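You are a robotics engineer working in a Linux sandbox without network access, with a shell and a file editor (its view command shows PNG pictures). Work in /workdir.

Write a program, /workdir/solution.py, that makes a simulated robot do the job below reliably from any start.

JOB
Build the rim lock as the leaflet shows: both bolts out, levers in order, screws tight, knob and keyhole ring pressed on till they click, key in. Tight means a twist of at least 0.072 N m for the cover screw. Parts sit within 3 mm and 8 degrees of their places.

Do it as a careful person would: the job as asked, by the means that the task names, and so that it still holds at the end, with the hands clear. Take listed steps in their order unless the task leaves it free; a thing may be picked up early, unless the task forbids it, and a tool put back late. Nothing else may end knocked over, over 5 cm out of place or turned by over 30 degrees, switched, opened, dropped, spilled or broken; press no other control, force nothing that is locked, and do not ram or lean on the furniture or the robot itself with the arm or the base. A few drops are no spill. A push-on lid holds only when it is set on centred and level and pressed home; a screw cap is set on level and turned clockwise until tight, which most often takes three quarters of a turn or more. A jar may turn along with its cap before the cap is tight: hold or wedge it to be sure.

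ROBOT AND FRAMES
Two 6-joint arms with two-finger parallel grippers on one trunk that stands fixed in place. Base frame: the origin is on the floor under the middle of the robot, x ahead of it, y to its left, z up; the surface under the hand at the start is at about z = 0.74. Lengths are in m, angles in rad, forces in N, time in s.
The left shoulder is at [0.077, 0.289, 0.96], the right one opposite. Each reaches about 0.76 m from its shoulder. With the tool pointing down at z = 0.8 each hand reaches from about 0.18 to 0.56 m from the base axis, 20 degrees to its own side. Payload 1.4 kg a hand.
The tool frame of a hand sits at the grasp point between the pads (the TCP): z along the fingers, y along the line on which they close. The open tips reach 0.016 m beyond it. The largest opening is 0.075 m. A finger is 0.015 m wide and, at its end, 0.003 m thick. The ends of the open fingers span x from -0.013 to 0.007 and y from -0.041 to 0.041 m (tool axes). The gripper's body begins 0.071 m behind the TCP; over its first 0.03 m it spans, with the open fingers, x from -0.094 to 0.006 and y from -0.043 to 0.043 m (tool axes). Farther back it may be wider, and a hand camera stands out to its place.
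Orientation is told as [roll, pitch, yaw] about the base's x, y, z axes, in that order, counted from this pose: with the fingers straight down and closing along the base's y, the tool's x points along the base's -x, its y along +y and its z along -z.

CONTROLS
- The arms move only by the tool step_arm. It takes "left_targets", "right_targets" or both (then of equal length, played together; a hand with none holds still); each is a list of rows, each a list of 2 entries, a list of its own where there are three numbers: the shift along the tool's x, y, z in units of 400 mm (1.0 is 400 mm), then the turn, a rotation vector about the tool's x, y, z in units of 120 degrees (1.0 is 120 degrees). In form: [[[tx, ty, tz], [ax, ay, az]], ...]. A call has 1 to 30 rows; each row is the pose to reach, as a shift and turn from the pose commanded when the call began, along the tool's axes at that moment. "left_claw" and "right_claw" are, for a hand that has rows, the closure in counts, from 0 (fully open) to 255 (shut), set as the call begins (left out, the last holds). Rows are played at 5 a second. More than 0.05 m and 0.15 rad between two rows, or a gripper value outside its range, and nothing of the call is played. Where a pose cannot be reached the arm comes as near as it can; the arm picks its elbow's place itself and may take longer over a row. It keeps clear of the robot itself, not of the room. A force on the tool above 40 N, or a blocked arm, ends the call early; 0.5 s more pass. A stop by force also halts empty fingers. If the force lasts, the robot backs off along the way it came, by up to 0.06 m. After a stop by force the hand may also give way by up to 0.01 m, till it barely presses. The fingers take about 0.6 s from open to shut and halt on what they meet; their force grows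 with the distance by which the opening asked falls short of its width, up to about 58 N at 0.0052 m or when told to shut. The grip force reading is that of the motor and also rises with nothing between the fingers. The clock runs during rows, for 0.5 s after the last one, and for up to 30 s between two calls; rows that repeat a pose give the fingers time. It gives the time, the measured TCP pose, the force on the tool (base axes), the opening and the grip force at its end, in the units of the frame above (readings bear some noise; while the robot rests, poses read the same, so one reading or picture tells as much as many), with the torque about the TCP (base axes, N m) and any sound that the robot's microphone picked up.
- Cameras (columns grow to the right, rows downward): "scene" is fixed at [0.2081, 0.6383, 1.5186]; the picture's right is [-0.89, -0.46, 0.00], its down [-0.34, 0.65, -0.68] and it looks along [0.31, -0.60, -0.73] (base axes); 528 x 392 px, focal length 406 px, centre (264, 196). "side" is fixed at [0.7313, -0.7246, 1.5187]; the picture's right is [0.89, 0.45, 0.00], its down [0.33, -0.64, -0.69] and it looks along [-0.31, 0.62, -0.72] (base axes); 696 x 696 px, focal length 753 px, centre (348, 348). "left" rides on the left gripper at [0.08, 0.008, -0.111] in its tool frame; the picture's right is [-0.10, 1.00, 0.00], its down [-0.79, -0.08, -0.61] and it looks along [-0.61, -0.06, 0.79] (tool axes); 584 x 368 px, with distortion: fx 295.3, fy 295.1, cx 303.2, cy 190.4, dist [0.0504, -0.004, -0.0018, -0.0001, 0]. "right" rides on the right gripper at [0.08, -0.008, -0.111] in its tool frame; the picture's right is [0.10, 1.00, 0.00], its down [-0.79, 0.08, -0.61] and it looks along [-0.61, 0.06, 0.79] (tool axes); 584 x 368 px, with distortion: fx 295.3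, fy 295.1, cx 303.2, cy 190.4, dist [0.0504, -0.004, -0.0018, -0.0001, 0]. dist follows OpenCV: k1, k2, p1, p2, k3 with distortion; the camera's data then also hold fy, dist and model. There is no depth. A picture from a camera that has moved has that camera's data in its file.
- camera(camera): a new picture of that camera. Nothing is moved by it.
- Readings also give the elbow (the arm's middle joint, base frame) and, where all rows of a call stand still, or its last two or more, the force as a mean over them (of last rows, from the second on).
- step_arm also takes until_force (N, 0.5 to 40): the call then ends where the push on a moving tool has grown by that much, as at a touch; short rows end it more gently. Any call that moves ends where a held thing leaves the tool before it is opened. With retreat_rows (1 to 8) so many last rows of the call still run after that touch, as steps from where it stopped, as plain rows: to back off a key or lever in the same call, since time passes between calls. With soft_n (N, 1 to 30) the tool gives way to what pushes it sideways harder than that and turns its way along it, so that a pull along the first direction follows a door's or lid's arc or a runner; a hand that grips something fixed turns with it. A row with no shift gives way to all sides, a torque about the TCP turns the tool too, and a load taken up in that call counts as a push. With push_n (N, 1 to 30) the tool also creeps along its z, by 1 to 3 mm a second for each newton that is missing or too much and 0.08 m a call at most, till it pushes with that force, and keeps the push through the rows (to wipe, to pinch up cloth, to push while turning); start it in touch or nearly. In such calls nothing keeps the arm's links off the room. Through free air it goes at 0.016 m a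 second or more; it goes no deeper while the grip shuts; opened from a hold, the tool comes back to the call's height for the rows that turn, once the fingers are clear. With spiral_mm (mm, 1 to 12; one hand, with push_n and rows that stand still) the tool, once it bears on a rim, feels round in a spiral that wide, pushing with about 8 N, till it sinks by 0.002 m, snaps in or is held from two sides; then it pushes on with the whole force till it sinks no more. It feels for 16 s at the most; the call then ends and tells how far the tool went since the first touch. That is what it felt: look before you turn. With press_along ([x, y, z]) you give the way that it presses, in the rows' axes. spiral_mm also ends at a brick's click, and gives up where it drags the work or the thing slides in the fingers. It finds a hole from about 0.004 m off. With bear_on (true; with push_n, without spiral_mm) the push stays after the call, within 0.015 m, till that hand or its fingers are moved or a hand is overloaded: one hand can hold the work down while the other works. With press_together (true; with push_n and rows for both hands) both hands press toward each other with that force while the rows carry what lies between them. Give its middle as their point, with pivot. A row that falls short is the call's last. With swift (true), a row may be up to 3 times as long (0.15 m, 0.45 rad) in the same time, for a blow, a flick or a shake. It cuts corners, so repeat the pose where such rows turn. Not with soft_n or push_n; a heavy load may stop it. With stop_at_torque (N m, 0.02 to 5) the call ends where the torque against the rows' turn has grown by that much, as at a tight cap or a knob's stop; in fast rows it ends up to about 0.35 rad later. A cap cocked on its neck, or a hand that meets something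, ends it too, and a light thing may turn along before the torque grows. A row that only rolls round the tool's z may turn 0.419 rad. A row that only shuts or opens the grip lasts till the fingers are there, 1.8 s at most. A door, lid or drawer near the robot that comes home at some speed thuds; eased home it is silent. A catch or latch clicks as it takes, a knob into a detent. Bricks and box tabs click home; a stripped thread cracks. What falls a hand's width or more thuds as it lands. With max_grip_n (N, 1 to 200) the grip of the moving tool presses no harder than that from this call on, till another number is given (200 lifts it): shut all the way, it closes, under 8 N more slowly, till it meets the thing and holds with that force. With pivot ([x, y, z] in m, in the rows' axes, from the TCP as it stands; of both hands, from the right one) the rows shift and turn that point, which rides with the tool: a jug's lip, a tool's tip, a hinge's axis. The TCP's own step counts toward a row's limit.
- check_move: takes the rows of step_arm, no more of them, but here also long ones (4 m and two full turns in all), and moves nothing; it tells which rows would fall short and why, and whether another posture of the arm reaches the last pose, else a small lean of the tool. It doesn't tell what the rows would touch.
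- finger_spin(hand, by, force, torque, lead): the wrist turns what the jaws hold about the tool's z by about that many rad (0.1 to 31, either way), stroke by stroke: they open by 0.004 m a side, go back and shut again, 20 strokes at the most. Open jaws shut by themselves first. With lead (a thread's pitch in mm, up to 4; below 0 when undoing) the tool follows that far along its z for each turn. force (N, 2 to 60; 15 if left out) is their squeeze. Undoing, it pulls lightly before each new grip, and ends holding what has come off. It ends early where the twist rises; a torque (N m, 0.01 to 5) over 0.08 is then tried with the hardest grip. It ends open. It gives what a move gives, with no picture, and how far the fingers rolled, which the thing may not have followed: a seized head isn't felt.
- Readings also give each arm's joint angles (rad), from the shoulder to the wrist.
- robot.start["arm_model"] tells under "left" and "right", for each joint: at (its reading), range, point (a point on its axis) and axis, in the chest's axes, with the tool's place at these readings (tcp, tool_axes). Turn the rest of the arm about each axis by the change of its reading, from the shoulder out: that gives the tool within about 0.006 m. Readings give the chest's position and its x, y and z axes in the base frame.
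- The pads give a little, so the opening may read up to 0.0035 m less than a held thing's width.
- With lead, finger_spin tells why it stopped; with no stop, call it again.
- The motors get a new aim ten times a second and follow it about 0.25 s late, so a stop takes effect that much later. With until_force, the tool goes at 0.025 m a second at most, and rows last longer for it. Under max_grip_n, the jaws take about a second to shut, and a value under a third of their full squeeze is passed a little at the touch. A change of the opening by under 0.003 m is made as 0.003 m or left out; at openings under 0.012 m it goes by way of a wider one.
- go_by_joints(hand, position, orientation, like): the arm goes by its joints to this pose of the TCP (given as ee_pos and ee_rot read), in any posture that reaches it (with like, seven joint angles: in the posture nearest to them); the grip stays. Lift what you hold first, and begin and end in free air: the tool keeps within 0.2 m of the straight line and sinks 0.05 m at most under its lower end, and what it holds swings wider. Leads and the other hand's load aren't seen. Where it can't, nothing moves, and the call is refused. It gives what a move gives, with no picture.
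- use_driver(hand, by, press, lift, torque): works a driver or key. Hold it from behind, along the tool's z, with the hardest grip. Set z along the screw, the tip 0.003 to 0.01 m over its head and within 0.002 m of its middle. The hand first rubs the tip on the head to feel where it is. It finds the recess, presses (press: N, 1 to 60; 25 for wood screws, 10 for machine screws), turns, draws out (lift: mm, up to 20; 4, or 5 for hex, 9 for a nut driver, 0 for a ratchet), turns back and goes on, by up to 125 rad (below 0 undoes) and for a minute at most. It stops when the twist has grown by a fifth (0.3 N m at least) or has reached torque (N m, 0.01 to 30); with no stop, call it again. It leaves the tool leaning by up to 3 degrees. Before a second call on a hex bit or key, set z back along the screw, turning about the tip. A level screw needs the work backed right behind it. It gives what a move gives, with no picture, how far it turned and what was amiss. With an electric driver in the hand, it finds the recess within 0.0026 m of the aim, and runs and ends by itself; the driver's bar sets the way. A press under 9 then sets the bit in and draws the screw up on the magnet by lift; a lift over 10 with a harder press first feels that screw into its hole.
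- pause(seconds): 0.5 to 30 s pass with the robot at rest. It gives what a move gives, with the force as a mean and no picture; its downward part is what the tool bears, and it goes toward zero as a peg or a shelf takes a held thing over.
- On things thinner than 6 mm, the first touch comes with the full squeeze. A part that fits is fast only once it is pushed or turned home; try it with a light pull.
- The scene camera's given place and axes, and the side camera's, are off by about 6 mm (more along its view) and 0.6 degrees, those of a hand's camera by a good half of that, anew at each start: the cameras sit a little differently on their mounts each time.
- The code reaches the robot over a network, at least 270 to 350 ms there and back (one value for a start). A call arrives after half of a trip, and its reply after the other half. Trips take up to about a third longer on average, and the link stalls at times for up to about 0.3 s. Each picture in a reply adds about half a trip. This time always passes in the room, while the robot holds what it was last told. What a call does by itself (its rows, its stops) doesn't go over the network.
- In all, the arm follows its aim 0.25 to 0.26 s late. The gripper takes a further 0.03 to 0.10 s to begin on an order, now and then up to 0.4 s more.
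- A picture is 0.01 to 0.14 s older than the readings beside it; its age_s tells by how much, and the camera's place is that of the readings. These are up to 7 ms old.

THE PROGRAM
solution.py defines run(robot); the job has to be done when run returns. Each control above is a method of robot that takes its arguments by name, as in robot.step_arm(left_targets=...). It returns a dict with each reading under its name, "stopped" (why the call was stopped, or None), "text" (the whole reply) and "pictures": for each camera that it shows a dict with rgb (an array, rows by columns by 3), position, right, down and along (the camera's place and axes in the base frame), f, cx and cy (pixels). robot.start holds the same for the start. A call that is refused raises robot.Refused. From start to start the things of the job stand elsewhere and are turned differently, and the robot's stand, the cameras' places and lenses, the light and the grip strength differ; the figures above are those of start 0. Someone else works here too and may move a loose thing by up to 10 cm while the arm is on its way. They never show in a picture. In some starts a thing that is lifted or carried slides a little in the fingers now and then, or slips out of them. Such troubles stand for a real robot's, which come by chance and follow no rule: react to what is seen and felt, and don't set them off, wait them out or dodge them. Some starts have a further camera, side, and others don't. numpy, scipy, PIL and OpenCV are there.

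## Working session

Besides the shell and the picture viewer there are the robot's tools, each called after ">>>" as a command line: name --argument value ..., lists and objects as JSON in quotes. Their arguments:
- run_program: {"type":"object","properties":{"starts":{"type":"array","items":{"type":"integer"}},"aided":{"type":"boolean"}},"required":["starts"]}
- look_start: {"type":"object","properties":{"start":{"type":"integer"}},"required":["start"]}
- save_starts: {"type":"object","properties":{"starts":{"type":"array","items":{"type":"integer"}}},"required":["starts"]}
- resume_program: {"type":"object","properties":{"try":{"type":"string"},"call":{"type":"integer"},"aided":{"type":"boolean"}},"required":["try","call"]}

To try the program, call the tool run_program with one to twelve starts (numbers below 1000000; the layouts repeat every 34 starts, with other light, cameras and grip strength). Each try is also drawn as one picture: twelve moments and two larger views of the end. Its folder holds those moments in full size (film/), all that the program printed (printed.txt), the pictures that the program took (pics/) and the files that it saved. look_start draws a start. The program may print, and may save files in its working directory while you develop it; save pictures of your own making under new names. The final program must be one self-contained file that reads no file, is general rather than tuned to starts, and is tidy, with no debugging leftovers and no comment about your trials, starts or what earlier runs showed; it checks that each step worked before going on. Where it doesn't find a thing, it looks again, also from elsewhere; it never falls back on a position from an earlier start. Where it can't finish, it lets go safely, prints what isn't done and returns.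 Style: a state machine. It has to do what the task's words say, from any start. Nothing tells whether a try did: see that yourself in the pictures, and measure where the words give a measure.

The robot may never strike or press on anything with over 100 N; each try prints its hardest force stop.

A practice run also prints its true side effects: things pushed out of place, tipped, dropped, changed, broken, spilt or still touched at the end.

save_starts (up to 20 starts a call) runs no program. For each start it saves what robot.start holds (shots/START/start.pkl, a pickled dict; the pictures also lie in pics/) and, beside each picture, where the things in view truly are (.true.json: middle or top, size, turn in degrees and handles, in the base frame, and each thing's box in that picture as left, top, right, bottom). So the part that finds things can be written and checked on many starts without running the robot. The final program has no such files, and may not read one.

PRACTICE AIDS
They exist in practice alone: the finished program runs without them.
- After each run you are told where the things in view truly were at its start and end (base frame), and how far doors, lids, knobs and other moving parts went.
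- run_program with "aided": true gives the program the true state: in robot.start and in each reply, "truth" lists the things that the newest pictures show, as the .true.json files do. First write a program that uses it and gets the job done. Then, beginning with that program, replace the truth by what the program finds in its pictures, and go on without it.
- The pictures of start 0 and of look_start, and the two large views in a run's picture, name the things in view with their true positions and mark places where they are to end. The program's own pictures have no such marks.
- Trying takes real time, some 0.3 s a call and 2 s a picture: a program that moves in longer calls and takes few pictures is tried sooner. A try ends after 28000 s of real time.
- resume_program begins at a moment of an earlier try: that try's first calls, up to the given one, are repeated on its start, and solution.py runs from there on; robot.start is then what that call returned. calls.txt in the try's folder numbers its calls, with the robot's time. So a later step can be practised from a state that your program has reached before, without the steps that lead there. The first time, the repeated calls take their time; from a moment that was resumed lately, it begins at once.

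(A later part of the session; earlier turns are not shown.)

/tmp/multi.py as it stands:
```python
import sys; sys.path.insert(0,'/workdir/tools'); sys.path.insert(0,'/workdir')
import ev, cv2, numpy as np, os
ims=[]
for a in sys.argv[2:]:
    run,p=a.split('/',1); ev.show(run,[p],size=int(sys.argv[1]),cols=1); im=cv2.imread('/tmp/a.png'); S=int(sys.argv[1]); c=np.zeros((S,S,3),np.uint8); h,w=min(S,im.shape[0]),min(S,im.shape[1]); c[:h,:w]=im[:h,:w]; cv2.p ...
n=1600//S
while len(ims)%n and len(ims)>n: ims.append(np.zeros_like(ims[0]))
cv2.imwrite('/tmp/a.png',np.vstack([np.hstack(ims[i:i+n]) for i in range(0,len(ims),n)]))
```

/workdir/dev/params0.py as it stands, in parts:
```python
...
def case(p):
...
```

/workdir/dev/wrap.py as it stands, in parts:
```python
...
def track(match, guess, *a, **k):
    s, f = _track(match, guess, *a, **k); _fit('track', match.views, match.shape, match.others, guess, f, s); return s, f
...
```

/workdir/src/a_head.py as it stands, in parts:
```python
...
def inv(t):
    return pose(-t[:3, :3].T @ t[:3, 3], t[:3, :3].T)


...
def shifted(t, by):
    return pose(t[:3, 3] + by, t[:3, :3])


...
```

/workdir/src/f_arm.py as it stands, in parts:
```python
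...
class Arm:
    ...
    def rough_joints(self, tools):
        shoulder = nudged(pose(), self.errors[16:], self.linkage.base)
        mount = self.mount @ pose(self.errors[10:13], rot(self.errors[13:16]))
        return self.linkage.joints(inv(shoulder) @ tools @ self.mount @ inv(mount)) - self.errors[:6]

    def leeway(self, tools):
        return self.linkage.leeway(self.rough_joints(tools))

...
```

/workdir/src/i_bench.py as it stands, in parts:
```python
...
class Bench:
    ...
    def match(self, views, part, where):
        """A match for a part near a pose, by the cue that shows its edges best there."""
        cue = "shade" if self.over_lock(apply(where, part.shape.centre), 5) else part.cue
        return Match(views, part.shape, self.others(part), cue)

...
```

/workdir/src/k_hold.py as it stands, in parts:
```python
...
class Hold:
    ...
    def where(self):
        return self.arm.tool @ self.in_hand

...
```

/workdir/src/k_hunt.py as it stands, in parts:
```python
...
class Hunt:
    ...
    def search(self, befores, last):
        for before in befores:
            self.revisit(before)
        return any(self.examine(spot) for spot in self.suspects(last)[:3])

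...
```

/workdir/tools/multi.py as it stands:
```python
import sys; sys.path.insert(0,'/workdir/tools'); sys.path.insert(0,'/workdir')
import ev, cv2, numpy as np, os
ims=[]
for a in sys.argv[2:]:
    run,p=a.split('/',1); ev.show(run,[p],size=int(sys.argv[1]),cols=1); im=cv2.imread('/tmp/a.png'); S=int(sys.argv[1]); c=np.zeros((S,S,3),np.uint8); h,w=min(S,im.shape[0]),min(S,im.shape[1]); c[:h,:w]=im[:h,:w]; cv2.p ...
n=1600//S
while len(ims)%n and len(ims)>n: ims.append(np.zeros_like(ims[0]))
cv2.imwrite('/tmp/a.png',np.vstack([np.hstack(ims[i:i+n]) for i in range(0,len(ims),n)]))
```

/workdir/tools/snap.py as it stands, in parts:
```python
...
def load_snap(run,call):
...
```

```bash
cd /workdir && awk '$1>=690 && $1<=900' runs/047_start141/log.txt | grep -v "ease\|travel\|opening\|suspects\|CONVINC\|== recover\|== choose" | cut -c1-220 | head -90
```

```text
 690 1752.2    track v[690] CASE score 0.60 moved [1.5 0.3 0.9][-0.0 0.3 0.2]
 693 1760.3    track v[693] CASE score 0.56 moved [1.0 0.4 0.3][0.0 -0.3 -0.1]
 693 1760.3    track v[690, 693] COVER score 0.58 moved [0.3 0.1 -0.4][-0.2 0.1 0.1]
 693 1760.3 == next_part cover (real 2415 s, cpu 182 s, 323 MB)
 693 1760.3    plan left cost 5.2 width 8.8 at [295.3 308.1 746.3] tilt 33° direct
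 693 1760.3 == pick first screw (real 2417 s, cpu 183 s, 323 MB)
 698 1776.5    track v[698] SCREW score 0.39 moved [-1.0 -5.6 -0.7][0.3 -0.0 1.2]
 701 1781.4    track v[701] SCREW score 0.30 moved [-0.0 -0.1 -0.1][0.0 -0.0 0.4]
 707 1801.6     landed in 6 [0.7 1.6 5.6][0.3 -0.0 0.5] ()
 711 1808.0    track v[711] SCREW score 0.09 moved [0.3 0.0 -0.1][0.1 -0.5 -0.0]
 714 1812.0    track v[714] SCREW score 0.04 moved [0.1 0.0 -0.1][0.1 -0.1 -0.0]
 714 1812.0 SETBACK pick first screw Setback('the first screw is not in the fingers as it should be')
 715 1814.3 == put_back first screw (real 2458 s, cpu 184 s, 323 MB)
 715 1814.3 == set_down first screw (real 2458 s, cpu 184 s, 323 MB)
 718 1820.0    track v[718] SCREW score 0.05 moved [0.1 -0.0 -0.0][-0.2 -0.2 -0.0]
 724 1830.9    track v[724] SCREW score 0.34 moved [0.6 2.1 -0.4][0.0 -0.0 -1.0]
 724 1830.9    plan left cost 6.4 width 8.8 at [289.1 24.8 743.7] tilt 30° direct
 724 1830.9 == pick first screw (real 2478 s, cpu 186 s, 323 MB)
 728 1837.7    track v[728] SCREW score 0.34 moved [-0.5 0.1 -0.1][0.0 -0.0 0.6]
 731 1842.4    track v[731] SCREW score 0.30 moved [-0.1 -0.5 0.0][0.1 -0.0 -1.4]
 734 1852.7     landed in 3 [0.5 -0.0 1.1][-0.2 -0.2 0.2] ()
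 738 1859.2    track v[738] SCREW score 0.19 moved [-0.2 -0.1 0.2][-0.5 0.3 -0.0]
 741 1863.2    track v[741] SCREW score 0.26 moved [-0.1 -0.3 0.6][-0.4 0.1 -0.0]
 741 1863.2 == fit first screw (real 2503 s, cpu 186 s, 323 MB)
 744 1871.1    track v[744] SCREW score 0.48 moved [0.3 0.3 0.0][0.2 -0.2 0.2]
 744 1871.1    track v[744] COVER score 0.52 moved [1.1 -0.6 -1.1][-0.3 0.4 0.1]
 747 1875.8    track v[747] SCREW score 0.41 moved [0.3 0.1 -0.0][-0.3 0.1 0.1]
 747 1875.8    track v[747] COVER score 0.54 moved [1.6 -0.7 -0.7][-0.3 0.3 0.1]
 747 1875.8 SETBACK fit first screw Setback("a pose is out of the left arm's reach")
 748 1878.3 == put_back first screw (real 2521 s, cpu 186 s, 323 MB)
 748 1878.3 == set_down first screw (real 2522 s, cpu 187 s, 323 MB)
 752 1893.7    track v[752] SCREW score 0.14 moved [0.1 -0.1 -0.1][-0.0 -0.2 -0.1]
 758 1904.7    track v[758] SCREW score 0.24 moved [1.3 -0.4 0.1][-0.0 -0.0 -3.2]
 758 1904.7    plan left cost 4.9 width 8.8 at [441.4 389.5 744.1] tilt 30° direct
 758 1904.7 == pick first screw (real 2550 s, cpu 188 s, 323 MB)
 762 1911.1    track v[762] SCREW score 0.31 moved [0.7 0.5 0.1][-0.0 0.0 0.7]
 765 1915.8    track v[765] SCREW score 0.27 moved [0.3 0.3 0.0][-0.0 0.0 0.8]
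 771 1936.0     landed in 6 [-0.1 -0.7 1.8][0.1 -0.1 0.0] ()
 775 1942.5    track v[775] SCREW score 0.18 moved [0.4 -0.2 0.2][-0.1 -0.6 -0.1]
 778 1946.4    track v[778] SCREW score 0.16 moved [0.4 -0.2 0.2][-0.5 -0.1 -0.0]
 778 1946.4 == fit first screw (real 2580 s, cpu 189 s, 323 MB)
 782 1961.9    track v[782] SCREW score 0.49 moved [0.2 0.3 0.0][-0.0 -0.0 0.3]
 782 1961.9    track v[782] COVER score 0.52 moved [1.5 -0.4 -1.2][-0.3 0.4 0.3]
 785 1966.6    track v[785] SCREW score 0.45 moved [0.1 0.2 -0.0][-0.2 0.2 0.2]
 785 1966.6    track v[785] COVER score 0.54 moved [1.0 -0.7 -1.0][-0.3 0.3 0.3]
 785 1966.6 SETBACK fit first screw Setback("a pose is out of the left arm's reach")
 786 1969.0 == put_back first screw (real 2605 s, cpu 189 s, 323 MB)
 786 1969.0 == set_down first screw (real 2605 s, cpu 190 s, 323 MB)
 790 1981.5    track v[790] SCREW score 0.15 moved [0.1 0.1 0.3][0.1 0.2 0.0]
 796 1992.3    track v[796] SCREW score 0.35 moved [0.7 -1.4 0.1][-0.0 0.0 -1.1]
 796 1992.3    plan left cost 6.4 width 8.8 at [452.6 394.4 744.2] tilt 30° direct
 796 1992.3 == pick first screw (real 2630 s, cpu 191 s, 323 MB)
 800 1998.5    track v[800] SCREW score 0.34 moved [-0.1 -0.5 0.0][0.0 -0.0 0.4]
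 803 2003.2    track v[803] SCREW score 0.31 moved [0.5 -0.6 0.1][-0.0 0.0 -0.8]
 809 2023.3     landed in 6 [1.8 0.5 1.9][0.4 -0.7 0.3] ()
 813 2029.8    track v[813] SCREW score 0.25 moved [-0.3 -0.3 -0.6][-0.4 0.0 0.1]
 816 2033.8    track v[816] SCREW score 0.25 moved [-0.3 -0.2 -0.5][-0.3 0.2 0.0]
 816 2033.8 == fit first screw (real 2661 s, cpu 191 s, 323 MB)
 820 2046.1    track v[820] SCREW score 0.48 moved [1.1 0.7 0.3][0.1 0.0 0.5]
 820 2046.1    track v[820] COVER score 0.53 moved [1.5 -0.3 -1.3][-0.3 0.4 0.2]
 823 2050.7    track v[823] SCREW score 0.47 moved [1.1 0.7 0.2][-0.1 0.2 0.5]
 823 2050.7    track v[823] COVER score 0.55 moved [1.6 -0.3 -0.9][-0.2 0.4 0.3]
 823 2050.7 SETBACK fit first screw Setback("a pose is out of the left arm's reach")
 824 2053.2 == put_back first screw (real 2680 s, cpu 192 s, 323 MB)
 824 2053.2 == set_down first screw (real 2681 s, cpu 192 s, 323 MB)
 828 2068.1    track v[828] SCREW score 0.27 moved [0.0 0.2 0.1][0.1 0.2 -0.1]
 834 2079.0    track v[834] SCREW score 0.25 moved [0.2 -1.6 -0.1][-0.0 0.0 -0.8]
 834 2079.0    plan left cost 7.9 width 8.8 at [451.9 300.5 743.9] tilt 30° direct
 834 2079.0 == pick first screw (real 2705 s, cpu 194 s, 323 MB)
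 838 2085.7    track v[838] SCREW score 0.30 moved [-2.0 -0.9 -0.3][-0.0 0.0 -1.0]
 841 2090.4    track v[841] SCREW score 0.27 moved [0.6 0.6 0.1][-0.0 0.1 0.8]
 847 2110.6     landed in 6 [0.2 -0.1 1.5][0.1 -0.3 -0.0] ()
 851 2116.9    track v[851] SCREW score 0.08 moved [-0.2 0.1 -0.5][-0.0 0.5 -0.1]
 854 2120.9    track v[854] SCREW score 0.20 moved [-0.3 -0.0 -0.8][0.0 0.1 -0.0]
 854 2120.9 == fit first screw (real 2734 s, cpu 194 s, 323 MB)
 858 2135.9    track v[858] SCREW score 0.38 moved [1.5 0.6 0.4][-0.0 -0.2 0.3]
 858 2135.9    track v[858] COVER score 0.53 moved [1.0 -0.7 -1.1][-0.3 0.3 0.2]
 861 2140.6    track v[861] SCREW score 0.17 moved [0.7 -0.0 0.2][-0.1 -0.3 -0.2]
 861 2140.6    track v[861] COVER score 0.55 moved [1.2 -0.7 -1.2][-0.2 0.4 0.2]
 861 2140.6 SETBACK fit first screw Setback("a pose is out of the left arm's reach")
 862 2143.1 == put_back first screw (real 2756 s, cpu 195 s, 323 MB)
 862 2143.1 == set_down first screw (real 2757 s, cpu 195 s, 323 MB)
 867 2160.6    track v[867] SCREW score 0.15 moved [-0.3 -0.3 -0.8][-0.6 0.6 -0.0]
 873 2171.7    track v[873] SCREW score 0.27 moved [-0.2 -1.1 -0.2][-0.0 0.0 1.5]
 873 2171.7    plan left cost 9.4 width 8.8 at [431.9 327.4 743.9] tilt 30° direct
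 873 2171.7 == pick first screw (real 2785 s, cpu 197 s, 323 MB)
 877 2178.6    track v[877] SCREW score 0.28 moved [-1.3 -0.8 -0.3][-0.0 0.0 -0.2]
 880 2183.4    track v[880] SCREW score 0.17 moved [0.0 -0.2 -0.0][0.0 0.0 1.2]
 886 2203.4     landed in 6 [-0.1 -0.2 1.9][-0.0 -0.3 0.2] ()
 890 2210.0    track v[890] SCREW score 0.19 moved [0.1 0.3 0.5][0.6 -0.3 0.2]
```

```bash
cd /workdir && export OMP_NUM_THREADS=1; cat src/e_kin.py tools/snap.py; cat > /tmp/t2.py <<'E'
import sys; sys.path.insert(0,'/workdir/tools')
from snap import *
E
ls runs/047_start141/snap | sort -n | tr '\n' ' '
```

```text
# ---------------------------------------------------------------- arm geometry

def spun(axis, angles):
    """Poses that turn about the x, y or z axis (0, 1 or 2) by an array of angles."""
    i, j = (axis + 1) % 3, (axis + 2) % 3
    t = np.tile(np.eye(4), (*np.shape(angles), 1, 1))
    t[..., i, i] = t[..., j, j] = np.cos(angles)
    t[..., j, i] = np.sin(angles)
    t[..., i, j] = -t[..., j, i]
    return t


class Linkage:
    """Kinematics of one arm. At zero the upper arm stands, the forearm is level and the hand hangs."""
    AXES = (2, 1, 1, 1, 0, 2)
    STRETCHED = 0.2 - np.pi / 2

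    def __init__(self, model, chest):
        moving = [0, 1, 3, 4, 5, 6]
        at, limits, axes, points = (np.array(model[k])[moving] for k in ("at", "range", "axis", "point"))
        points = (points + chest) * 1000
        tool = pose((np.array(model["tcp"]) + chest) * 1000, Rotation.from_matrix(model["tool_axes"]).as_matrix().T)
        wrist = points[4] + axes[4] * ((points[5] - points[4]) @ axes[4])
        self.base = np.r_[points[0, :2], points[1, 2]]
        self.lengths = np.linalg.norm(np.diff([self.base, *points[1:4], wrist], axis=0), axis=1)
        self.wrist = apply(inv(tool), wrist)
        offset, upper, fore, drop = self.lengths
        self.links = [pose(self.base), pose(X * offset), pose(Z * upper), pose(X * fore), pose(-Z * drop), pose()]
        self.flange = inv(pose(self.wrist, HAND_DOWN))
        start = self.joints(tool)
        signs = np.sign([frame[:3, k] @ axis for frame, k, axis in zip(self.frames(start), self.AXES, axes)])
        self.limits = np.sort(start[:, None] + signs[:, None] * (limits - at[:, None]))

    def frames(self, joints):
        """The pose of each link, and last that of the tool."""
        frames = [np.eye(4)]
        for link, axis, angle in zip(self.links, self.AXES, np.moveaxis(joints, -1, 0)):
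            frames.append(frames[-1] @ link @ spun(axis, angle))
        return frames[1:] + [frames[-1] @ self.flange]

    def tool(self, joints):
        return self.frames(joints)[-1]

    def joints(self, tool):
        """Joint angles for tool poses; NaN where the arm is too short."""
        offset, upper, fore, drop = self.lengths
        x, y, z = np.moveaxis(tool[..., :3, :3] @ self.wrist + tool[..., :3, 3] - self.base, -1, 0)
        yaw = np.arctan2(y, x)
        m = spun(2, -yaw)[..., :3, :3] @ tool[..., :3, :3] @ HAND_DOWN
        pitch = np.arctan2(m[..., 0, 2], m[..., 2, 2])
        out, up = np.hypot(x, y) - offset + drop * np.sin(pitch), z + drop * np.cos(pitch)
        span = np.hypot(out, up)
        with np.errstate(invalid="ignore"):
            shoulder = np.arctan2(out, up) - np.arccos((upper ** 2 + span ** 2 - fore ** 2) / (2 * upper * span))
            elbow = np.arcsin((upper ** 2 + fore ** 2 - span ** 2) / (2 * upper * fore))
            side = -np.arcsin(m[..., 1, 2])
        return np.stack([yaw, shoulder, elbow, pitch - shoulder - elbow, side,
                         np.arctan2(m[..., 1, 0], m[..., 1, 1])], -1)

    def leeway(self, joints):
        """Degrees left to the nearest joint limit or to the stretched elbow."""
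        room = np.minimum(joints - self.limits[:, 0], self.limits[:, 1] - joints)
        room[..., 2] = np.minimum(room[..., 2], (joints[..., 2] - self.STRETCHED) / 2)
        return np.degrees(np.nan_to_num(room.min(-1), nan=-1.0))
from layouts import *
def load_snap(run,call):
    d=pickle.load(open(f'/workdir/runs/{run}/snap/{call}.pkl','rb')); r=R(); r.start=d['start']; job=Job(r); b=job.bench
    for a,v in zip(b.arms,d['arms']): vars(a).update(v)
    for t in b.things: vars(t).update(d["things"].get(t.name,{}))
    if d['clutter'] is True: d['clutter']=__import__('oldclutter').upgrade(pickle.load(open(f'/workdir/runs/{run}/clutter.pkl','rb')))
    if d['clutter']: b.clutter=Clutter.__new__(Clutter); vars(b.clutter).update(d['clutter'])
    for a in b.arms:
        if b.clutter: a.ground=b
    job.d=d; return job
def why(B,p):
    P=Planner(B,p)
    for arm in B.arms:
        T=p.where@P.tools; rise=30*way_in(T); ok=np.isfinite(P.own); n0=ok.sum(); l0=arm.leeway(T); l1=arm.leeway(moved(T,rise))
        ok0=ok&(l0>2); ok&=np.isfinite(P.reach_costs(arm,T,rise)); pts=hand_at(T,P.widths+P.slacks)
        ok2=ok&((pts[...,2]-MARGIN).min(1)>TABLE-.5); ok3=ok2&(B.clutter.leaflet_gap(pts)>MARGIN).all(1)&(platform_gap(pts)>25).all(1); c=P.pick_costs(arm,p.where)
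        print(' ',p.name,p.middle.round(),arm.side,'own',n0,'reach',ok0.sum(),ok.sum(),'table',ok2.sum(),'leaflet',ok3.sum(),'free',np.isfinite(c).sum(),'home',np.isfinite(P.home[arm]).sum(),'best leeway %.1f'%np.where(np.isfinite(P.own),l0,-9).max())
0.pkl 177.pkl 192.pkl 210.fasten 210.pkl 218.pkl 235.pkl 247.fasten 247.pkl 255.pkl 270.pkl 282.fasten 282.pkl 289.pkl 304.pkl 307.pkl 321.pkl 337.pkl 338.pkl 348.pkl 366.pkl 378.fasten 378.pkl 386.pkl 401.pkl 412.fasten 412.pkl 420.pkl 440.pkl 451.fasten 451.pkl 458.pkl 473.pkl 490.fasten 490.pkl 498.pkl 512.pkl 548.pkl 549.pkl 558.pkl 573.pkl 586.fasten 586.pkl 594.pkl 613.pkl 622.pkl 639.pkl 651.fasten 651.pkl 659.pkl 674.pkl 686.fasten 686.pkl 693.pkl 714.pkl 715.pkl 724.pkl 741.pkl 747.pkl 748.pkl 758.pkl 778.pkl 785.pkl 786.pkl 796.pkl 816.pkl 823.pkl 824.pkl 834.pkl 854.pkl 861.pkl 862.pkl 873.pkl 893.pkl 894.pkl 903.pkl 922.pkl 926.pkl 927.pkl 937.pkl 951.pkl 954.pkl 969.pkl 985.pkl 988.pkl 1003.pkl 1024.pkl 1031.pkl 1032.pkl 1042.pkl 1058.pkl 1061.pkl 1076.pkl 1087.pkl 1090.pkl 1106.pkl 1124.pkl 
```

```bash
cd /workdir && export OMP_NUM_THREADS=1; cat > /tmp/t2.py <<'E'
import sys; sys.path.insert(0,'/workdir/tools')
from snap import *
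np.set_printoptions(suppress=True,precision=1,linewidth=200)
for call in (741,747,785,823):
    job=load_snap('047_start141',call); B=job.bench; p=B.named['first screw']; a,g,h=job.d['hold']; arm=B.arms[a]
    home=B.case.where@p.home
    print(call,'home',home[:3,3],'limits',np.degrees(arm.linkage.limits).T.round().tolist())
    for z in (32,21,17,14,13,11.5,6):
        T=shifted(home,Z*z)@inv(h['in_hand']); print('  ',z,arm.leeway(T).round(1),np.degrees(arm.rough_joints(T)), T[:3,2])
E
timeout 400 python3 /tmp/t2.py;  awk '$1>=890' runs/047_start141/log.txt | grep  "SETBACK\|plan \|FEEL\|landed" | cut -c1-220 | head -60
```

```text
741 home [ 435.1 -151.8  760.2] limits [[-173.0, -88.0, -102.0, -164.0, -88.0, -118.0], [148.0, 118.0, 71.0, 12.0, 88.0, 118.0]]
   32 -57.3 [-37.7   nan   nan   nan -39.   43.8] [-0.7 -0.2 -0.6]
   21 -57.3 [-37.7   nan   nan   nan -39.   43.8] [-0.7 -0.2 -0.6]
   17 -57.3 [-37.7   nan   nan   nan -39.   43.8] [-0.7 -0.2 -0.6]
   14 -57.3 [-37.7   nan   nan   nan -39.   43.8] [-0.7 -0.2 -0.6]
   13 -57.3 [-37.7   nan   nan   nan -39.   43.8] [-0.7 -0.2 -0.6]
   11.5 -57.3 [-37.7   nan   nan   nan -39.   43.8] [-0.7 -0.2 -0.6]
   6 -57.3 [-37.7   nan   nan   nan -39.1  43.8] [-0.7 -0.2 -0.6]
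747 home [ 435.1 -151.8  760.2] limits [[-173.0, -88.0, -102.0, -164.0, -88.0, -118.0], [148.0, 118.0, 71.0, 12.0, 88.0, 118.0]]
   32 2.7 [-67.4  82.1 -73.1 -17.6  47.4 -97.4] [ 0.7  0.2 -0.6]
   21 2.7 [-67.4  83.4 -73.2 -18.8  47.4 -97.4] [ 0.7  0.2 -0.6]
   17 2.6 [-67.4  83.9 -73.3 -19.2  47.4 -97.4] [ 0.7  0.2 -0.6]
   14 2.6 [-67.4  84.3 -73.4 -19.5  47.4 -97.4] [ 0.7  0.2 -0.6]
   13 2.5 [-67.4  84.4 -73.5 -19.6  47.4 -97.4] [ 0.7  0.2 -0.6]
   11.5 2.5 [-67.4  84.6 -73.5 -19.7  47.4 -97.4] [ 0.7  0.2 -0.6]
   6 2.3 [-67.4  85.4 -73.9 -20.1  47.4 -97.4] [ 0.7  0.2 -0.6]
785 home [ 435.1 -151.8  760.2] limits [[-173.0, -88.0, -102.0, -164.0, -88.0, -118.0], [148.0, 118.0, 71.0, 12.0, 88.0, 118.0]]
   32 3.4 [-67.5  81.4 -71.7 -18.6  47.4 -97.6] [ 0.7  0.2 -0.6]
   21 3.4 [-67.5  82.6 -71.8 -19.8  47.4 -97.6] [ 0.7  0.2 -0.6]
   17 3.3 [-67.5  83.1 -71.9 -20.1  47.4 -97.6] [ 0.7  0.2 -0.6]
   14 3.3 [-67.5  83.5 -72.  -20.4  47.4 -97.5] [ 0.7  0.2 -0.6]
   13 3.3 [-67.5  83.6 -72.  -20.5  47.4 -97.5] [ 0.7  0.2 -0.6]
   11.5 3.2 [-67.5  83.8 -72.1 -20.6  47.4 -97.5] [ 0.7  0.2 -0.6]
   6 3.1 [-67.5  84.6 -72.4 -21.1  47.4 -97.5] [ 0.7  0.2 -0.6]
823 home [ 435.1 -151.8  760.2] limits [[-173.0, -88.0, -102.0, -164.0, -88.0, -118.0], [148.0, 118.0, 71.0, 12.0, 88.0, 118.0]]
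   32 3.9 [-67.5  80.9 -70.6 -19.3  46.8 -97.8] [ 0.7  0.2 -0.7]
   21 3.9 [-67.5  82.2 -70.7 -20.5  46.8 -97.7] [ 0.7  0.2 -0.7]
   17 3.9 [-67.5  82.7 -70.8 -20.8  46.8 -97.7] [ 0.7  0.2 -0.7]
   14 3.8 [-67.5  83.1 -70.9 -21.1  46.8 -97.7] [ 0.7  0.2 -0.7]
   13 3.8 [-67.5  83.2 -71.  -21.2  46.8 -97.7] [ 0.7  0.2 -0.7]
   11.5 3.8 [-67.5  83.4 -71.  -21.3  46.8 -97.7] [ 0.7  0.2 -0.7]
   6 3.6 [-67.5  84.2 -71.3 -21.8  46.8 -97.7] [ 0.7  0.2 -0.7]
 893 2214.0 SETBACK fit first screw Setback('the first screw sits badly in the fingers')
 903 2233.0    plan left cost 10.5 width 8.8 at [452.4 280.5 744.0] tilt 33° direct
 915 2260.5     landed in 4 [0.6 -0.5 3.6][0.2 -0.1 -0.2] ()
 926 2285.4 SETBACK fit first screw Setback("a pose is out of the left arm's reach")
 937 2311.7    plan left cost 11.2 width 8.8 at [460.0 313.7 743.9] tilt 33° direct
 949 2339.2     landed in 4 [-0.2 -0.2 3.8][0.1 -0.1 0.1] ()
 951 2344.0 SETBACK pick first screw Setback('the fingers missed the first screw')
 969 2390.4    plan left cost 9.2 width 8.8 at [457.2 312.8 744.0] tilt 33° direct
 983 2433.7     landed in 5 [0.0 -0.2 3.8][-0.0 -0.2 0.4] ()
 985 2438.4 SETBACK pick first screw Setback('the fingers missed the first screw')
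1003 2484.8    plan left cost 6.7 width 8.8 at [459.2 309.0 744.0] tilt 33° direct
1017 2530.1     landed in 5 [0.3 -0.5 3.7][0.0 -0.3 -0.0] ()
1031 2559.1 SETBACK fit first screw Setback("a pose is out of the left arm's reach")
1042 2588.3    plan left cost 13.2 width 17.8 at [438.0 252.1 743.8] tilt 14° handover
1057 2629.3     landed in 6 [0.8 -0.0 2.8][-0.1 -0.4 0.1] ()
1058 2631.2 SETBACK pick first screw Setback('the fingers missed the first screw')
1076 2678.4    plan right cost 5.8 width 8.8 at [438.6 255.3 744.0] tilt 45° direct
1087 2714.6 SETBACK pick first screw Setback("a pose is out of the right arm's reach")
1106 2772.1    plan right cost 7.2 width 8.8 at [439.3 255.6 744.0] tilt 45° direct
1122 2824.8     landed in 6 [0.2 0.4 2.0][0.2 -0.1 -0.1] ()
1124 2830.1 SETBACK pick first screw Setback('the fingers missed the first screw')
```

```bash
cd /workdir && awk '$1>=770 && $1<=960' runs/047_start135/log.txt | grep -v "ease\|travel\|opening\|suspects\|== recover\|== choose" | cut -c1-220 | head -90
```

```text
 770 1983.7      tap [0.0 0.0] rim 4.3 swing 2.0 -> [0.4 0.4 0.1]
 770 1983.7     FEEL cover True calls 1 [0.4 0.4 0.1][0.1 0.1 -0.1]
 773 1988.3 == fasten cover (real 2657 s, cpu 411 s, 336 MB)
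 773 1988.3 == check cover (real 2657 s, cpu 411 s, 336 MB)
 778 2002.8    track v[778] CASE score 0.56 moved [1.0 0.9 0.9][0.1 0.4 0.1]
 781 2010.4    track v[781] CASE score 0.51 moved [0.7 -0.3 0.6][0.1 0.0 -0.2]
 781 2010.4    track v[778, 781] COVER score 0.60 moved [0.1 -0.3 -0.1][-0.3 -0.6 -0.3]
 781 2010.4    CONVINCING cover score 0.60 agreement 0.44
 781 2010.4 == next_part cover (real 2671 s, cpu 412 s, 336 MB)
 781 2010.4    plan right cost 3.9 width 8.8 at [560.7 -21.6 744.2] tilt 30° direct
 781 2010.4 == pick first screw (real 2672 s, cpu 413 s, 336 MB)
 785 2019.8    track v[785] SCREW score 0.42 moved [0.1 -1.0 -0.1][-0.0 0.0 -0.6]
 788 2024.4    track v[788] SCREW score 0.43 moved [0.9 0.3 0.3][-0.0 0.0 0.8]
 791 2034.5     landed in 3 [0.6 -0.4 0.6][0.1 -0.4 -0.1] ()
 795 2040.8    track v[795] SCREW score 0.21 moved [-0.4 -0.1 -0.9][-0.1 0.4 -0.0]
 798 2044.6    track v[798] SCREW score 0.17 moved [-0.3 -0.5 -1.0][-0.4 0.1 0.1]
 798 2044.6 == fit first screw (real 2697 s, cpu 413 s, 336 MB)
 802 2058.4    track v[802] SCREW score 0.27 moved [1.1 -0.5 0.3][-0.1 -0.1 0.2]
 802 2058.4    track v[802] COVER score 0.63 moved [2.0 1.9 0.3][0.2 0.1 -0.2]
 805 2062.8    track v[805] SCREW score 0.23 moved [0.8 0.4 0.1][0.7 0.7 0.8]
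 805 2062.8    track v[805] COVER score 0.64 moved [2.2 1.8 0.4][0.5 -0.3 -0.2]
 806 2069.8      tap [0.0 0.0] rim 14.0 swing 2.0 -> [-0.8 0.6 9.7]
 807 2072.6      push -> [0.7 0.4 8.6]
 808 2079.0      tap [-0.5 0.5] rim 8.6 swing 3.5 -> [-0.2 0.8 8.6]
 809 2085.4      tap [-0.5 0.2] rim 8.6 swing 5.0 -> [0.1 0.9 7.1]
 809 2085.4     FEEL first screw True calls 4 [0.1 0.9 7.1][-0.3 -0.2 0.2]
 812 2090.3 == fasten first screw (real 2830 s, cpu 414 s, 336 MB)
 812 2090.3 == screw_down first screw (real 2830 s, cpu 414 s, 336 MB)
 816 2097.1    track v[816] COVER score 0.59 moved [1.9 0.0 0.7][-0.1 -0.6 0.5]
 816 2097.1    track v[816] SCREW score 0.10 moved [0.1 -0.0 -7.0][-0.0 -0.0 0.0]
 816 2097.1 SETBACK screw_down first screw Setback('the first screw is not in its hole')
 819 2101.9 == find first screw (real 2856 s, cpu 414 s, 336 MB)
 823 2108.5    track v[823] COVER score 0.59 moved [0.5 -0.4 0.3][0.1 -0.0 0.6]
 826 2116.2    track v[826] COVER score 0.63 moved [0.8 -0.6 0.2][-0.1 -0.3 0.5]
 829 2121.5    EXAMINE [402.0 -165.6 752.0]
 837 2145.7    track v[834] COVER score 0.59 moved [0.7 -0.9 0.4][0.3 -0.2 0.7]
 837 2145.7    track v[837] COVER score 0.63 moved [0.8 -1.3 0.7][0.1 -0.2 0.5]
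 837 2145.7    CONVINCING first screw score 0.64 agreement 0.39
 837 2145.7    fits 0.62 0.36 0.64 0.31 0.31 0.31 0.62 0.33 views [823, 826, 829, 834, 837] -> True ('[404.7 -168.9 778.9]', 'tumbled', 'up', array([-0.04,  0.03,  1.  ]))
 837 2145.7    plan right cost 0.5 width 8.8 at [404.7 -168.9 778.9] tilt 3° direct
 837 2145.7 == pick first screw (real 2894 s, cpu 422 s, 336 MB)
 843 2172.5    track v[843] SCREW score 0.59 moved [1.3 0.3 -0.2][0.2 0.5 -0.0]
 846 2177.1    track v[846] SCREW score 0.51 moved [0.5 -0.4 -0.2][0.2 0.3 -0.0]
 847 2180.8     landed in 1 [-0.5 -0.3 -0.2][-0.0 -0.2 0.1] ()
 851 2187.1    track v[851] SCREW score 0.48 moved [-0.2 0.8 0.4][0.1 -0.0 0.0]
 852 2189.4    <step_arm {}> stopped in row 6 (right hand): the held thing left the tool; the commanded pose is now the measured one {}
 852 2189.4 SETBACK pick first screw Setback('stopped in row 6 (right hand): the held thing left the tool; the commanded pose is now the measured one')
 856 2195.6 == find first screw (real 2968 s, cpu 423 s, 336 MB)
 862 2205.8    track v[862] COVER score 0.18 moved [-0.1 0.5 -1.8][0.2 0.1 0.3]
 865 2213.6    track v[865] COVER score 0.15 moved [0.4 -1.0 -0.5][-0.3 0.1 0.2]
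 868 2218.9    EXAMINE [424.0 -287.2 752.0]
 876 2243.8    CONVINCING first screw score 0.25 agreement 0.20
 876 2243.8    fits 0.14 0.27 0.18 0.25 0.14 0.13 0.10 0.10 0.14 0.15 0.15 0.15 0.15 views [862, 865, 868, 873, 876] -> True ('[414.0 -285.1 744.0]', '', 'up', array([ 0.49, -0.85,  0.18]))
 876 2243.8    plan right cost 6.1 width 8.8 at [414.0 -285.1 744.0] tilt 45° direct
 876 2243.8 == pick first screw (real 3008 s, cpu 429 s, 336 MB)
 881 2261.9    track v[881] SCREW score 0.22 moved [0.6 -0.8 0.2][0.0 0.0 0.0]
 884 2266.5    track v[884] SCREW score 0.18 moved [1.0 -1.1 0.4][0.0 0.0 0.5]
 886 2273.4     landed in 2 [1.1 -0.1 0.6][-0.1 -0.4 -0.1] ()
 888 2278.4 SETBACK pick first screw Setback('the fingers missed the first screw')
 891 2282.8 == find first screw (real 3034 s, cpu 430 s, 336 MB)
 898 2299.1    EXAMINE [426.0 -284.0 752.0]
 904 2312.8    CONVINCING first screw score 0.27 agreement 0.31
 904 2312.8    fits 0.25 0.14 0.21 0.26 0.18 0.22 0.11 0.11 0.25 0.27 0.11 0.11 0.27 views [895, 898, 901, 904] -> True ('[417.1 -282.6 744.0]', '', 'up', array([-0.85,  0.49,  0.18]))
 904 2312.8    plan right cost 5.7 width 8.8 at [417.1 -282.6 744.0] tilt 38° direct
 904 2312.8 == pick first screw (real 3061 s, cpu 435 s, 336 MB)
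 909 2331.1    track v[909] SCREW score 0.25 moved [0.9 -0.6 0.2][0.0 -0.0 5.4]
 912 2335.7    track v[912] SCREW score 0.20 moved [0.4 0.2 0.0][-0.0 -0.0 -0.1]
 914 2342.6     landed in 2 [0.0 0.4 0.9][-0.1 -0.3 -0.2] ()
 916 2347.7 SETBACK pick first screw Setback('the fingers missed the first screw')
 919 2352.1 == find first screw (real 3089 s, cpu 436 s, 336 MB)
 926 2369.0    EXAMINE [432.0 -278.0 752.0]
 932 2380.2    CONVINCING first screw score 0.26 agreement 0.28
 932 2380.2    fits 0.25 0.26 0.24 0.16 0.22 0.24 0.24 0.24 0.25 0.24 0.25 0.25 0.24 views [923, 926, 929, 932] -> True ('[420.3 -277.4 745.7]', 'tumbled', 'up', array([ 0.47,  0.88, -0.11]))
 932 2380.2    plan right cost 7.1 width 8.8 at [420.3 -277.4 745.7] tilt 47° direct
 932 2380.2 == pick first screw (real 3116 s, cpu 442 s, 336 MB)
 936 2394.6    track v[936] SCREW score 0.26 moved [1.4 -2.0 -0.5][0.1 2.4 8.2]
 939 2399.2    track v[939] SCREW score 0.24 moved [2.3 1.2 0.6][0.5 -5.7 7.9]
 940 2403.1       force [-8.2 -0.6 11.7]
 940 2403.1     landed in 1 [0.5 -0.5 2.4][-0.1 -0.4 0.0] ()
 942 2407.9 SETBACK pick first screw Setback('the fingers missed the first screw')
 945 2412.1 == find first screw (real 3138 s, cpu 442 s, 336 MB)
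 954 2442.0    EXAMINE [432.0 -276.0 752.0]
 960 2452.9    CONVINCING first screw score 0.17 agreement 0.94
 960 2452.9    fits 0.17 0.14 0.13 0.25 0.21 0.18 0.15 0.15 0.17 0.12 0.14 0.14 0.12 views [949, 954, 957, 960] -> True ('[498.8 -273.2 744.0]', '', 'up', array([-0.25, -0.95,  0.18]))
 960 2452.9    plan right cost 5.5 width 8.8 at [498.8 -273.2 744.0] tilt 45° direct
 960 2452.9 == pick first screw (real 3171 s, cpu 448 s, 336 MB)
```

```bash
cd /workdir && export OMP_NUM_THREADS=1; rm -f /tmp/a.png; timeout 200 python3 tools/multi.py 400 047_start135/805:SCREW 047_start135/816:all 047_start135/834:all 047_start135/843:SCREW 047_start135/846:SCREW 047_start135/851:all 047_start135/862:all 047_start135/865:all
```

```text
(no output)
```

View /tmp/a.png

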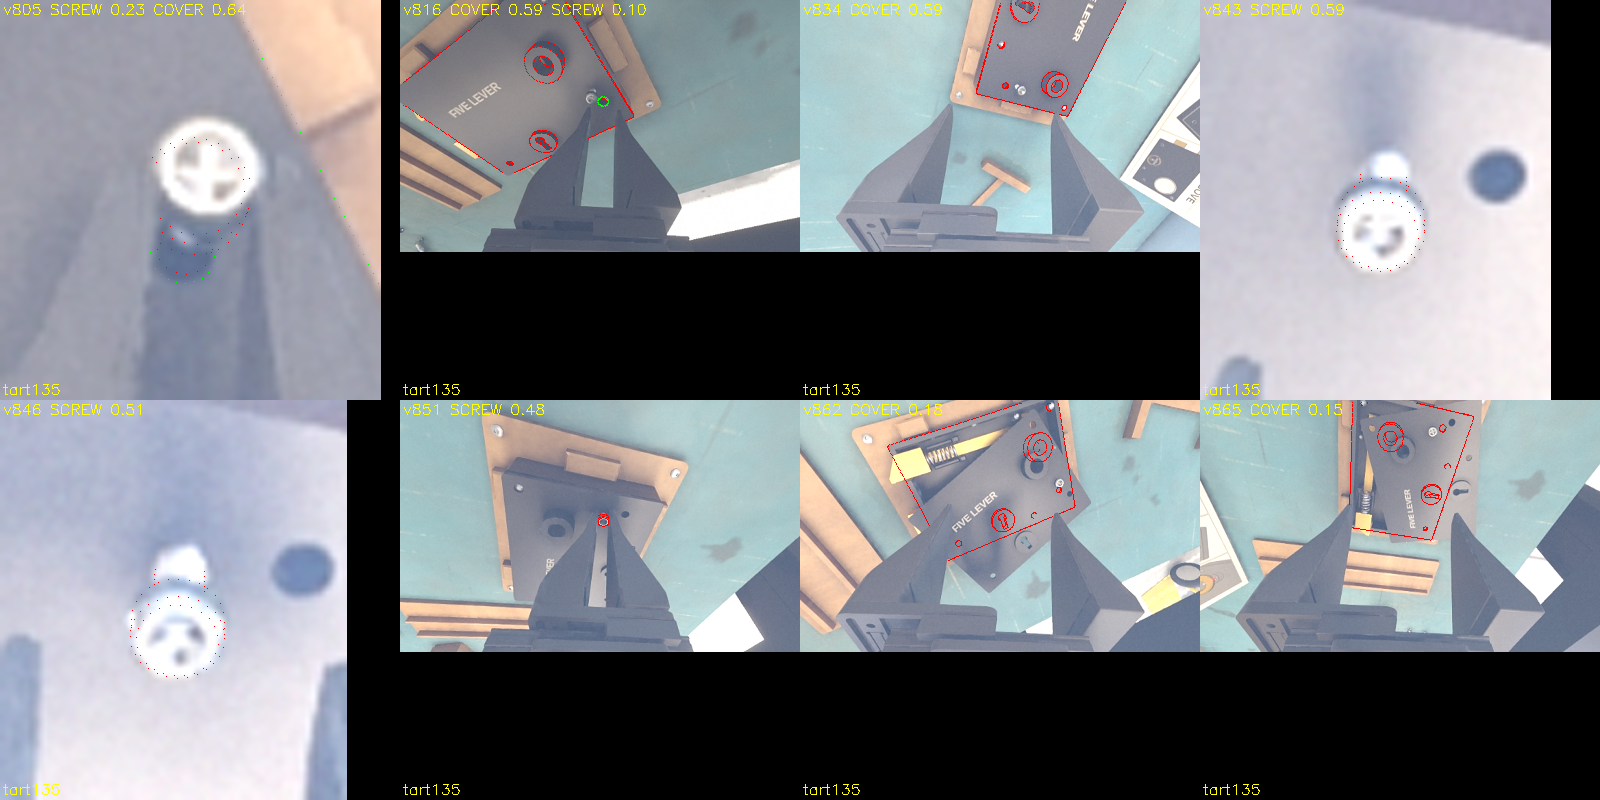

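```bash
cd /workdir && python3 - <<'E'
import re,glob,os
for f in sorted(glob.glob('runs/04*/log.txt')+glob.glob('runs/03[5-9]*/log.txt')):
    part=None; out=[]
    for l in open(f):
        m=re.match(r' *(\d+) +([\d.]+) (.*)',l)
        if not m: continue
        s=m[3].strip()
        if s.startswith('== '):
            st=s.split()[1]; part=s[4+len(st):s.index(' (real')]; 
            if st=='screw_down': first=True
            continue
        if part and 'screw' in part:
            if s.startswith('tap'): out.append('t'+re.search(r'-> \[\S+ \S+ (\S+)\]',s)[1])
            elif s.startswith('push'): out.append('p'+re.search(r'-> \[\S+ \S+ (\S+)\]',s)[1])
            elif s.startswith('FEEL'): out.append('T' if 'True' in s else 'F')
            elif st=='screw_down' and 'SCREW' in s and first: first=False; mm=re.search(r'score (\S+) moved \[\S+ \S+ (\S+)\]',s); out.append('=>%s h%.1f |'%(mm[1],4+float(mm[2])))
    if out: print(f.split('/')[1],' '.join(out))
E
grep -n "def cover_shape" -A12 src/c_shapes.py; sed -n 1,30p src/c_shapes.py
```

```text
036_start102 F F T =>0.50 h5.0 | T =>0.28 h-3.0 | T =>0.47 h5.7 |
036_start104 T =>0.40 h5.0 |
036_start113 T =>0.11 h3.7 |
044_start119 t10.9 p6.4 T t8.9 p8.4 T
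044_start125 t11.3 p7.7 p7.7 T t9.7 p7.1 p6.9 T t11.0 p10.1 t4.7 T t13.3 t10.9 p10.9 t9.0 p4.1 T
044_start126 t9.8 p7.8 p7.8 T
044_start130 t9.5 p7.4 p7.1 T
044_start131 t9.6 p6.0 T t9.5 p7.6 p7.6 T
044_start132 t7.1 p7.0 T t16.5 t8.5 p7.6 T
045_start131 t9.5 p7.3 p7.2 T =>0.56 h3.6 |
046_start119 t10.0 p6.9 p7.3 T t9.8 p8.0 p8.0 T
046_start120 t12.8 t7.5 p7.0 T
046_start123 t10.7 p10.3 t7.3 p7.5 T t11.8 p11.5 t6.8 p6.5 T
046_start125 t10.5 p6.6 p6.0 T t10.6 p7.5 p7.1 T
046_start126 t9.2 p7.8 T t10.4 p7.5 p6.4 T
046_start130 t8.0 p5.5 T t10.5 p10.5 t7.7 p8.0 T
046_start132 t9.3 p7.4 p7.4 T t7.0 p5.3 T
046_start133 t8.0 p7.5 T t10.3 p5.8 T
047_start135 t9.7 p8.6 t8.6 t7.1 T =>0.10 h-3.0 |
047_start136 t10.9 p7.1 p7.1 T =>0.49 h4.1 | t10.5 p10.5 t6.8 p6.6 T =>0.42 h4.4 |
047_start137 t10.3 p7.4 p7.1 T =>0.42 h4.3 | =>0.57 h3.9 | t10.0 p8.6 t8.1 T =>0.43 h5.2 |
047_start139 t10.9 p7.3 p7.4 T =>0.49 h4.8 | t9.8 p8.6 t8.5 T =>0.47 h5.2 |
047_start140 t7.2 p6.7 T =>0.38 h4.3 | t11.4 p6.4 T =>0.40 h5.2 |
047_start144 t8.2 p7.4 T =>0.50 h3.9 | t7.3 p6.8 T =>0.50 h4.6 |
31:def cover_shape():
32-    keyhole = arc(*KEYHOLE, 3.95, 127, 413) + [(10.4, 45.6), (5.6, 45.6)]
33-    holes = [arc(*xy, 3.1) for xy in SCREW_HOLES + DOWELS] + [keyhole, arc(*HUB, 6.25)]
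34-    return Shape(Prism(rect(-75, 75, -56, 56, 2), 0, 3, holes), post(*HUB, 11.9, 3, 14.5, bore=6.25),
35-                 Prism(arc(*RING_SEAT, 11.9), 3, 7.2, [keyhole]))
36-
37-
38-def lever_shape():
39-    outline = (arc(0, 0, 9.5, 98, 262) + [(32.5, -14)] + arc(61, -11, 3, 270, 360) + arc(61, 11, 3, 0, 90)
40-               + [(33.5, 14), (30, 10.2), (26.5, 9.2), (23, 10.2), (20.3, 12.3)])
41-    return Shape(Prism(outline, 0, 3, [arc(0, 0, 3.35), rect(34.3, 41.8, -5.6, 5.6), rect(48.3, 56, -5.6, 5.6)]))
42-
43-

# ---------------------------------------------------------------- the things on the bench
# The case's frame has its origin on the table, x toward the bolts and y toward the keyhole.

PIVOT, HUB, KEYHOLE, RING_SEAT = (-18, 12), (-44, -18), (8, 33), (8, 37)
SCREW_HOLES, DOWELS = ((-60, 30), (58, 43)), ((-26, 46), (-66, -46))
LATCH_LINE, FLOOR, RIM, LID = -38, 12, 31, 34
WIDEST = 75.0
LEAFLET_FOOT, LEAFLET_SLOPE, LEAFLET_TOP = 560, 0.55, 270    # it leans back, and stands no nearer than that
# Sections through a finger, in the tool's frame: z, x from, x to, y from, y to.
FINGER = np.array([(16, -5.2, 5.7, 0, 2.7), (-11.4, -29.6, 6.1, 0, 7.3), (-50, -63.5, 6.8, 3, 22.8),
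                   (-65, -63.5, 8, 3, 24)])


def case_shape():
    wall = (arc(73, 54, 2, 0, 90) + arc(-73, 54, 2, 90, 180) + arc(-73, -54, 2, 180, 270) + arc(73, -54, 2, 270, 360)
            + [(75, -48.9), (71, -48.9), (71, -52), (-71, -52), (-71, 52), (71, 52), (71, 24.9), (75, 24.9)])
    solids = [Prism(rect(-100, 100, -75, 75, 5), 0, 8), box(-89, -77, -20, 20, 8, 16),
              Prism(rect(-75, 75, -56, 56, 2), 8, FLOOR), Prism(wall, FLOOR, RIM), box(71, 75, -27.1, -0.9, FLOOR, RIM),
              post(*PIVOT, 2.7, FLOOR, 30.5, chamfer=0.6), post(-35.6, -48, 2, FLOOR, 26),
              post(*KEYHOLE, 6, FLOOR, 17, bore=3.9), post(*HUB, 12, FLOOR, 16, bore=10)]
    solids += [post(*xy, 5.9, FLOOR, RIM, bore=2.7) for xy in SCREW_HOLES]
    solids += [post(*xy, 2.4, FLOOR, 35.2, chamfer=0.6) for xy in DOWELS]
    for s in (1, -1):
        solids += [box(x, x + 24, *sorted((s * 57.4, s * 70.2)), 8, 16) for x in (-64, 40)]
        solids += [box(26, 50, *sorted((LATCH_LINE + s * 6.8, LATCH_LINE + s * 10)), FLOOR, 19.5),
                   box(20, 26, *sorted((LATCH_LINE + s * 5.4, LATCH_LINE + s * 10)), FLOOR, 27)]
    return Shape(*solids)
```

```bash
cd /workdir && python3 - <<'E'
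import re,glob,os
for f in sorted(glob.glob('runs/047*/log.txt')):
    L=open(f).read().split('\n')
    for i,l in enumerate(L):
        if 'SETBACK check' in l:
            print('##',f.split('/')[1])
            j=i
            while 'FEEL' not in L[j]: j-=1
            k=i+1
            while not re.search('== (pick|next_part|fasten|drag)',L[k]): k+=1
            for m in L[j:k+1]:
                if re.search('FEEL|track.*, |CONVINC|fits|plan|SETBACK|pressed',m) : print(m[:230])
E
```

```text
## 047_start135
 644 1680.7     FEEL follower True calls 6 [-0.9 -1.9 1.3][-0.4 -0.1 -0.1]
 655 1706.2    track v[652, 655] FOLLOWER score 0.64 moved [-2.1 1.5 2.8][2.5 3.2 11.4]
 655 1706.2    CONVINCING follower score 0.64 agreement 0.82
 655 1706.2 SETBACK check follower Setback('the follower is not seen in its place')
 673 1741.4    CONVINCING follower score 0.64 agreement 0.42
 673 1741.4    fits 0.64 0.37 0.33 0.37 0.37 0.35 0.64 0.22 0.26 0.63 views [661, 664, 667, 670, 673] -> True ('[448.9 -156.8 763.8]', 'tumbled', 'up', array([-0.16, -0.18,  0.97]))
 673 1741.4    plan right cost 0.9 width 17.8 at [448.9 -156.8 763.8] tilt 14° direct
## 047_start137
 441 1159.0     FEEL latch True calls 3 [-0.0 -5.0 -0.3][0.0 -0.2 -0.1]
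 456 1194.2    track v[453, 456] LATCH score 0.70 moved [-0.7 -3.3 0.6][-0.4 0.1 -1.2]
 456 1194.2    CONVINCING latch score 0.70 agreement 0.91
 456 1194.2 SETBACK check latch Setback('the latch is not seen in its place')
 475 1235.5    CONVINCING latch score 0.70 agreement 0.58
 475 1235.5    fits 0.70 0.70 0.70 0.70 0.70 0.70 0.36 0.37 0.36 0.70 views [462, 465, 469, 472, 475] -> True ('[498.6 -77.5 760.7]', 'tumbled', 'up', array([-0.01, -0.02,  1.  ]))
 475 1235.5    plan right cost 3.0 width 34 at [498.6 -77.5 760.7] tilt 16° direct
## 047_start137
1147 3093.4     FEEL spindle True calls 7 [-5.3 2.8 -2.3][0.3 -0.2 -0.1]
1158 3121.5    track v[1155, 1158] SPINDLE score 0.27 moved [2.1 0.3 -1.0][1.4 -1.4 0.2]
1158 3121.5    CONVINCING spindle score 0.27 agreement -0.26
1158 3121.5 SETBACK check spindle Setback('the spindle is not seen in its place')
1180 3187.5    CONVINCING spindle score 0.43 agreement 0.43
1180 3187.5    fits 0.42 0.43 0.42 0.42 0.42 0.43 0.44 0.44 0.42 0.24 views [1164, 1167, 1172, 1177, 1180] -> True ('[456.8 -116.2 784.8]', 'tumbled', 'up', array([-0.89,  0.38,  0.25]))
1180 3187.5    plan right cost 5.9 width 7.7 at [456.8 -116.2 784.8] tilt 26° direct
## 047_start139
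1246 3294.8     FEEL spindle True calls 10 [15.5 -1.7 -0.5][0.0 -0.4 -0.1]
1257 3320.7    track v[1254, 1257] SPINDLE score 0.31 moved [4.4 -8.4 -6.8][-4.8 -2.7 10.6]
1257 3320.7    CONVINCING spindle score 0.31 agreement 0.47
1257 3320.7 SETBACK check spindle Setback('the spindle is not seen in its place')
1277 3374.9    CONVINCING spindle score 0.50 agreement 0.39
1277 3374.9    fits 0.50 0.46 0.48 0.36 0.50 0.50 0.44 0.44 0.50 0.24 views [1263, 1266, 1271, 1274, 1277] -> True ('[418.1 -200.5 787.3]', 'tumbled', 'up', array([ 0.91, -0.2 ,  0.35]))
1277 3374.9    plan right cost 4.3 width 7.7 at [418.1 -200.5 787.3] tilt 15° direct
## 047_start140
1001 2744.6     FEEL rose True calls 6 [-2.3 -1.2 0.9][-0.1 -0.2 0.1]
1012 2774.6    track v[1009, 1012] ROSE score 0.58 moved [-0.5 -0.1 2.5][0.3 0.8 -0.0]
1012 2774.6    CONVINCING rose score 0.58 agreement 0.96
1012 2774.6 SETBACK check rose Setback('the rose is not seen in its place')
1033 2838.4    CONVINCING rose score 0.62 agreement 0.50
1033 2838.4    fits 0.62 0.62 0.61 0.59 0.61 0.61 0.56 0.56 0.62 0.61 views [1018, 1021, 1026, 1030, 1033] -> True ('[381.5 -90.3 779.6]', 'tumbled', 'up', array([-0.  , -0.01,  1.  ]))
## 047_start144
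1228 3438.0     FEEL key True calls 4 [1.5 -2.4 -2.1][-0.3 0.1 -0.0]
1238 3456.6    track v[1235, 1238] KEY score 0.44 moved [-4.0 0.4 -1.3][-1.8 -1.5 1.0]
1238 3456.6    CONVINCING key score 0.44 agreement 0.48
1238 3456.6 SETBACK check key Setback('the key is not seen in its place')
1262 3512.7    CONVINCING key score 0.10 agreement 0.08
1262 3512.7    fits 0.09 0.10 0.08 0.08 0.07 0.07 0.11 0.10 0.11 0.08 0.09 0.02 0.03 views [1246, 1249, 1255, 1259, 1262] -> False False
1268 3530.1    CONVINCING key score 0.45 agreement 0.20
1268 3530.1    fits 0.45 0.45 0.22 0.21 0.22 0.42 0.17 0.22 0.39 0.45 views [1246, 1249, 1255, 1259, 1262, 1265, 1268] -> True ('[430.3 12.6 793.4]', 'tumbled', 'up', array([-0.02, -0.07,  1.  ]))
1268 3530.1    plan left cost 0.9 width 3.6 at [430.3 12.6 793.4] tilt 9° direct
```

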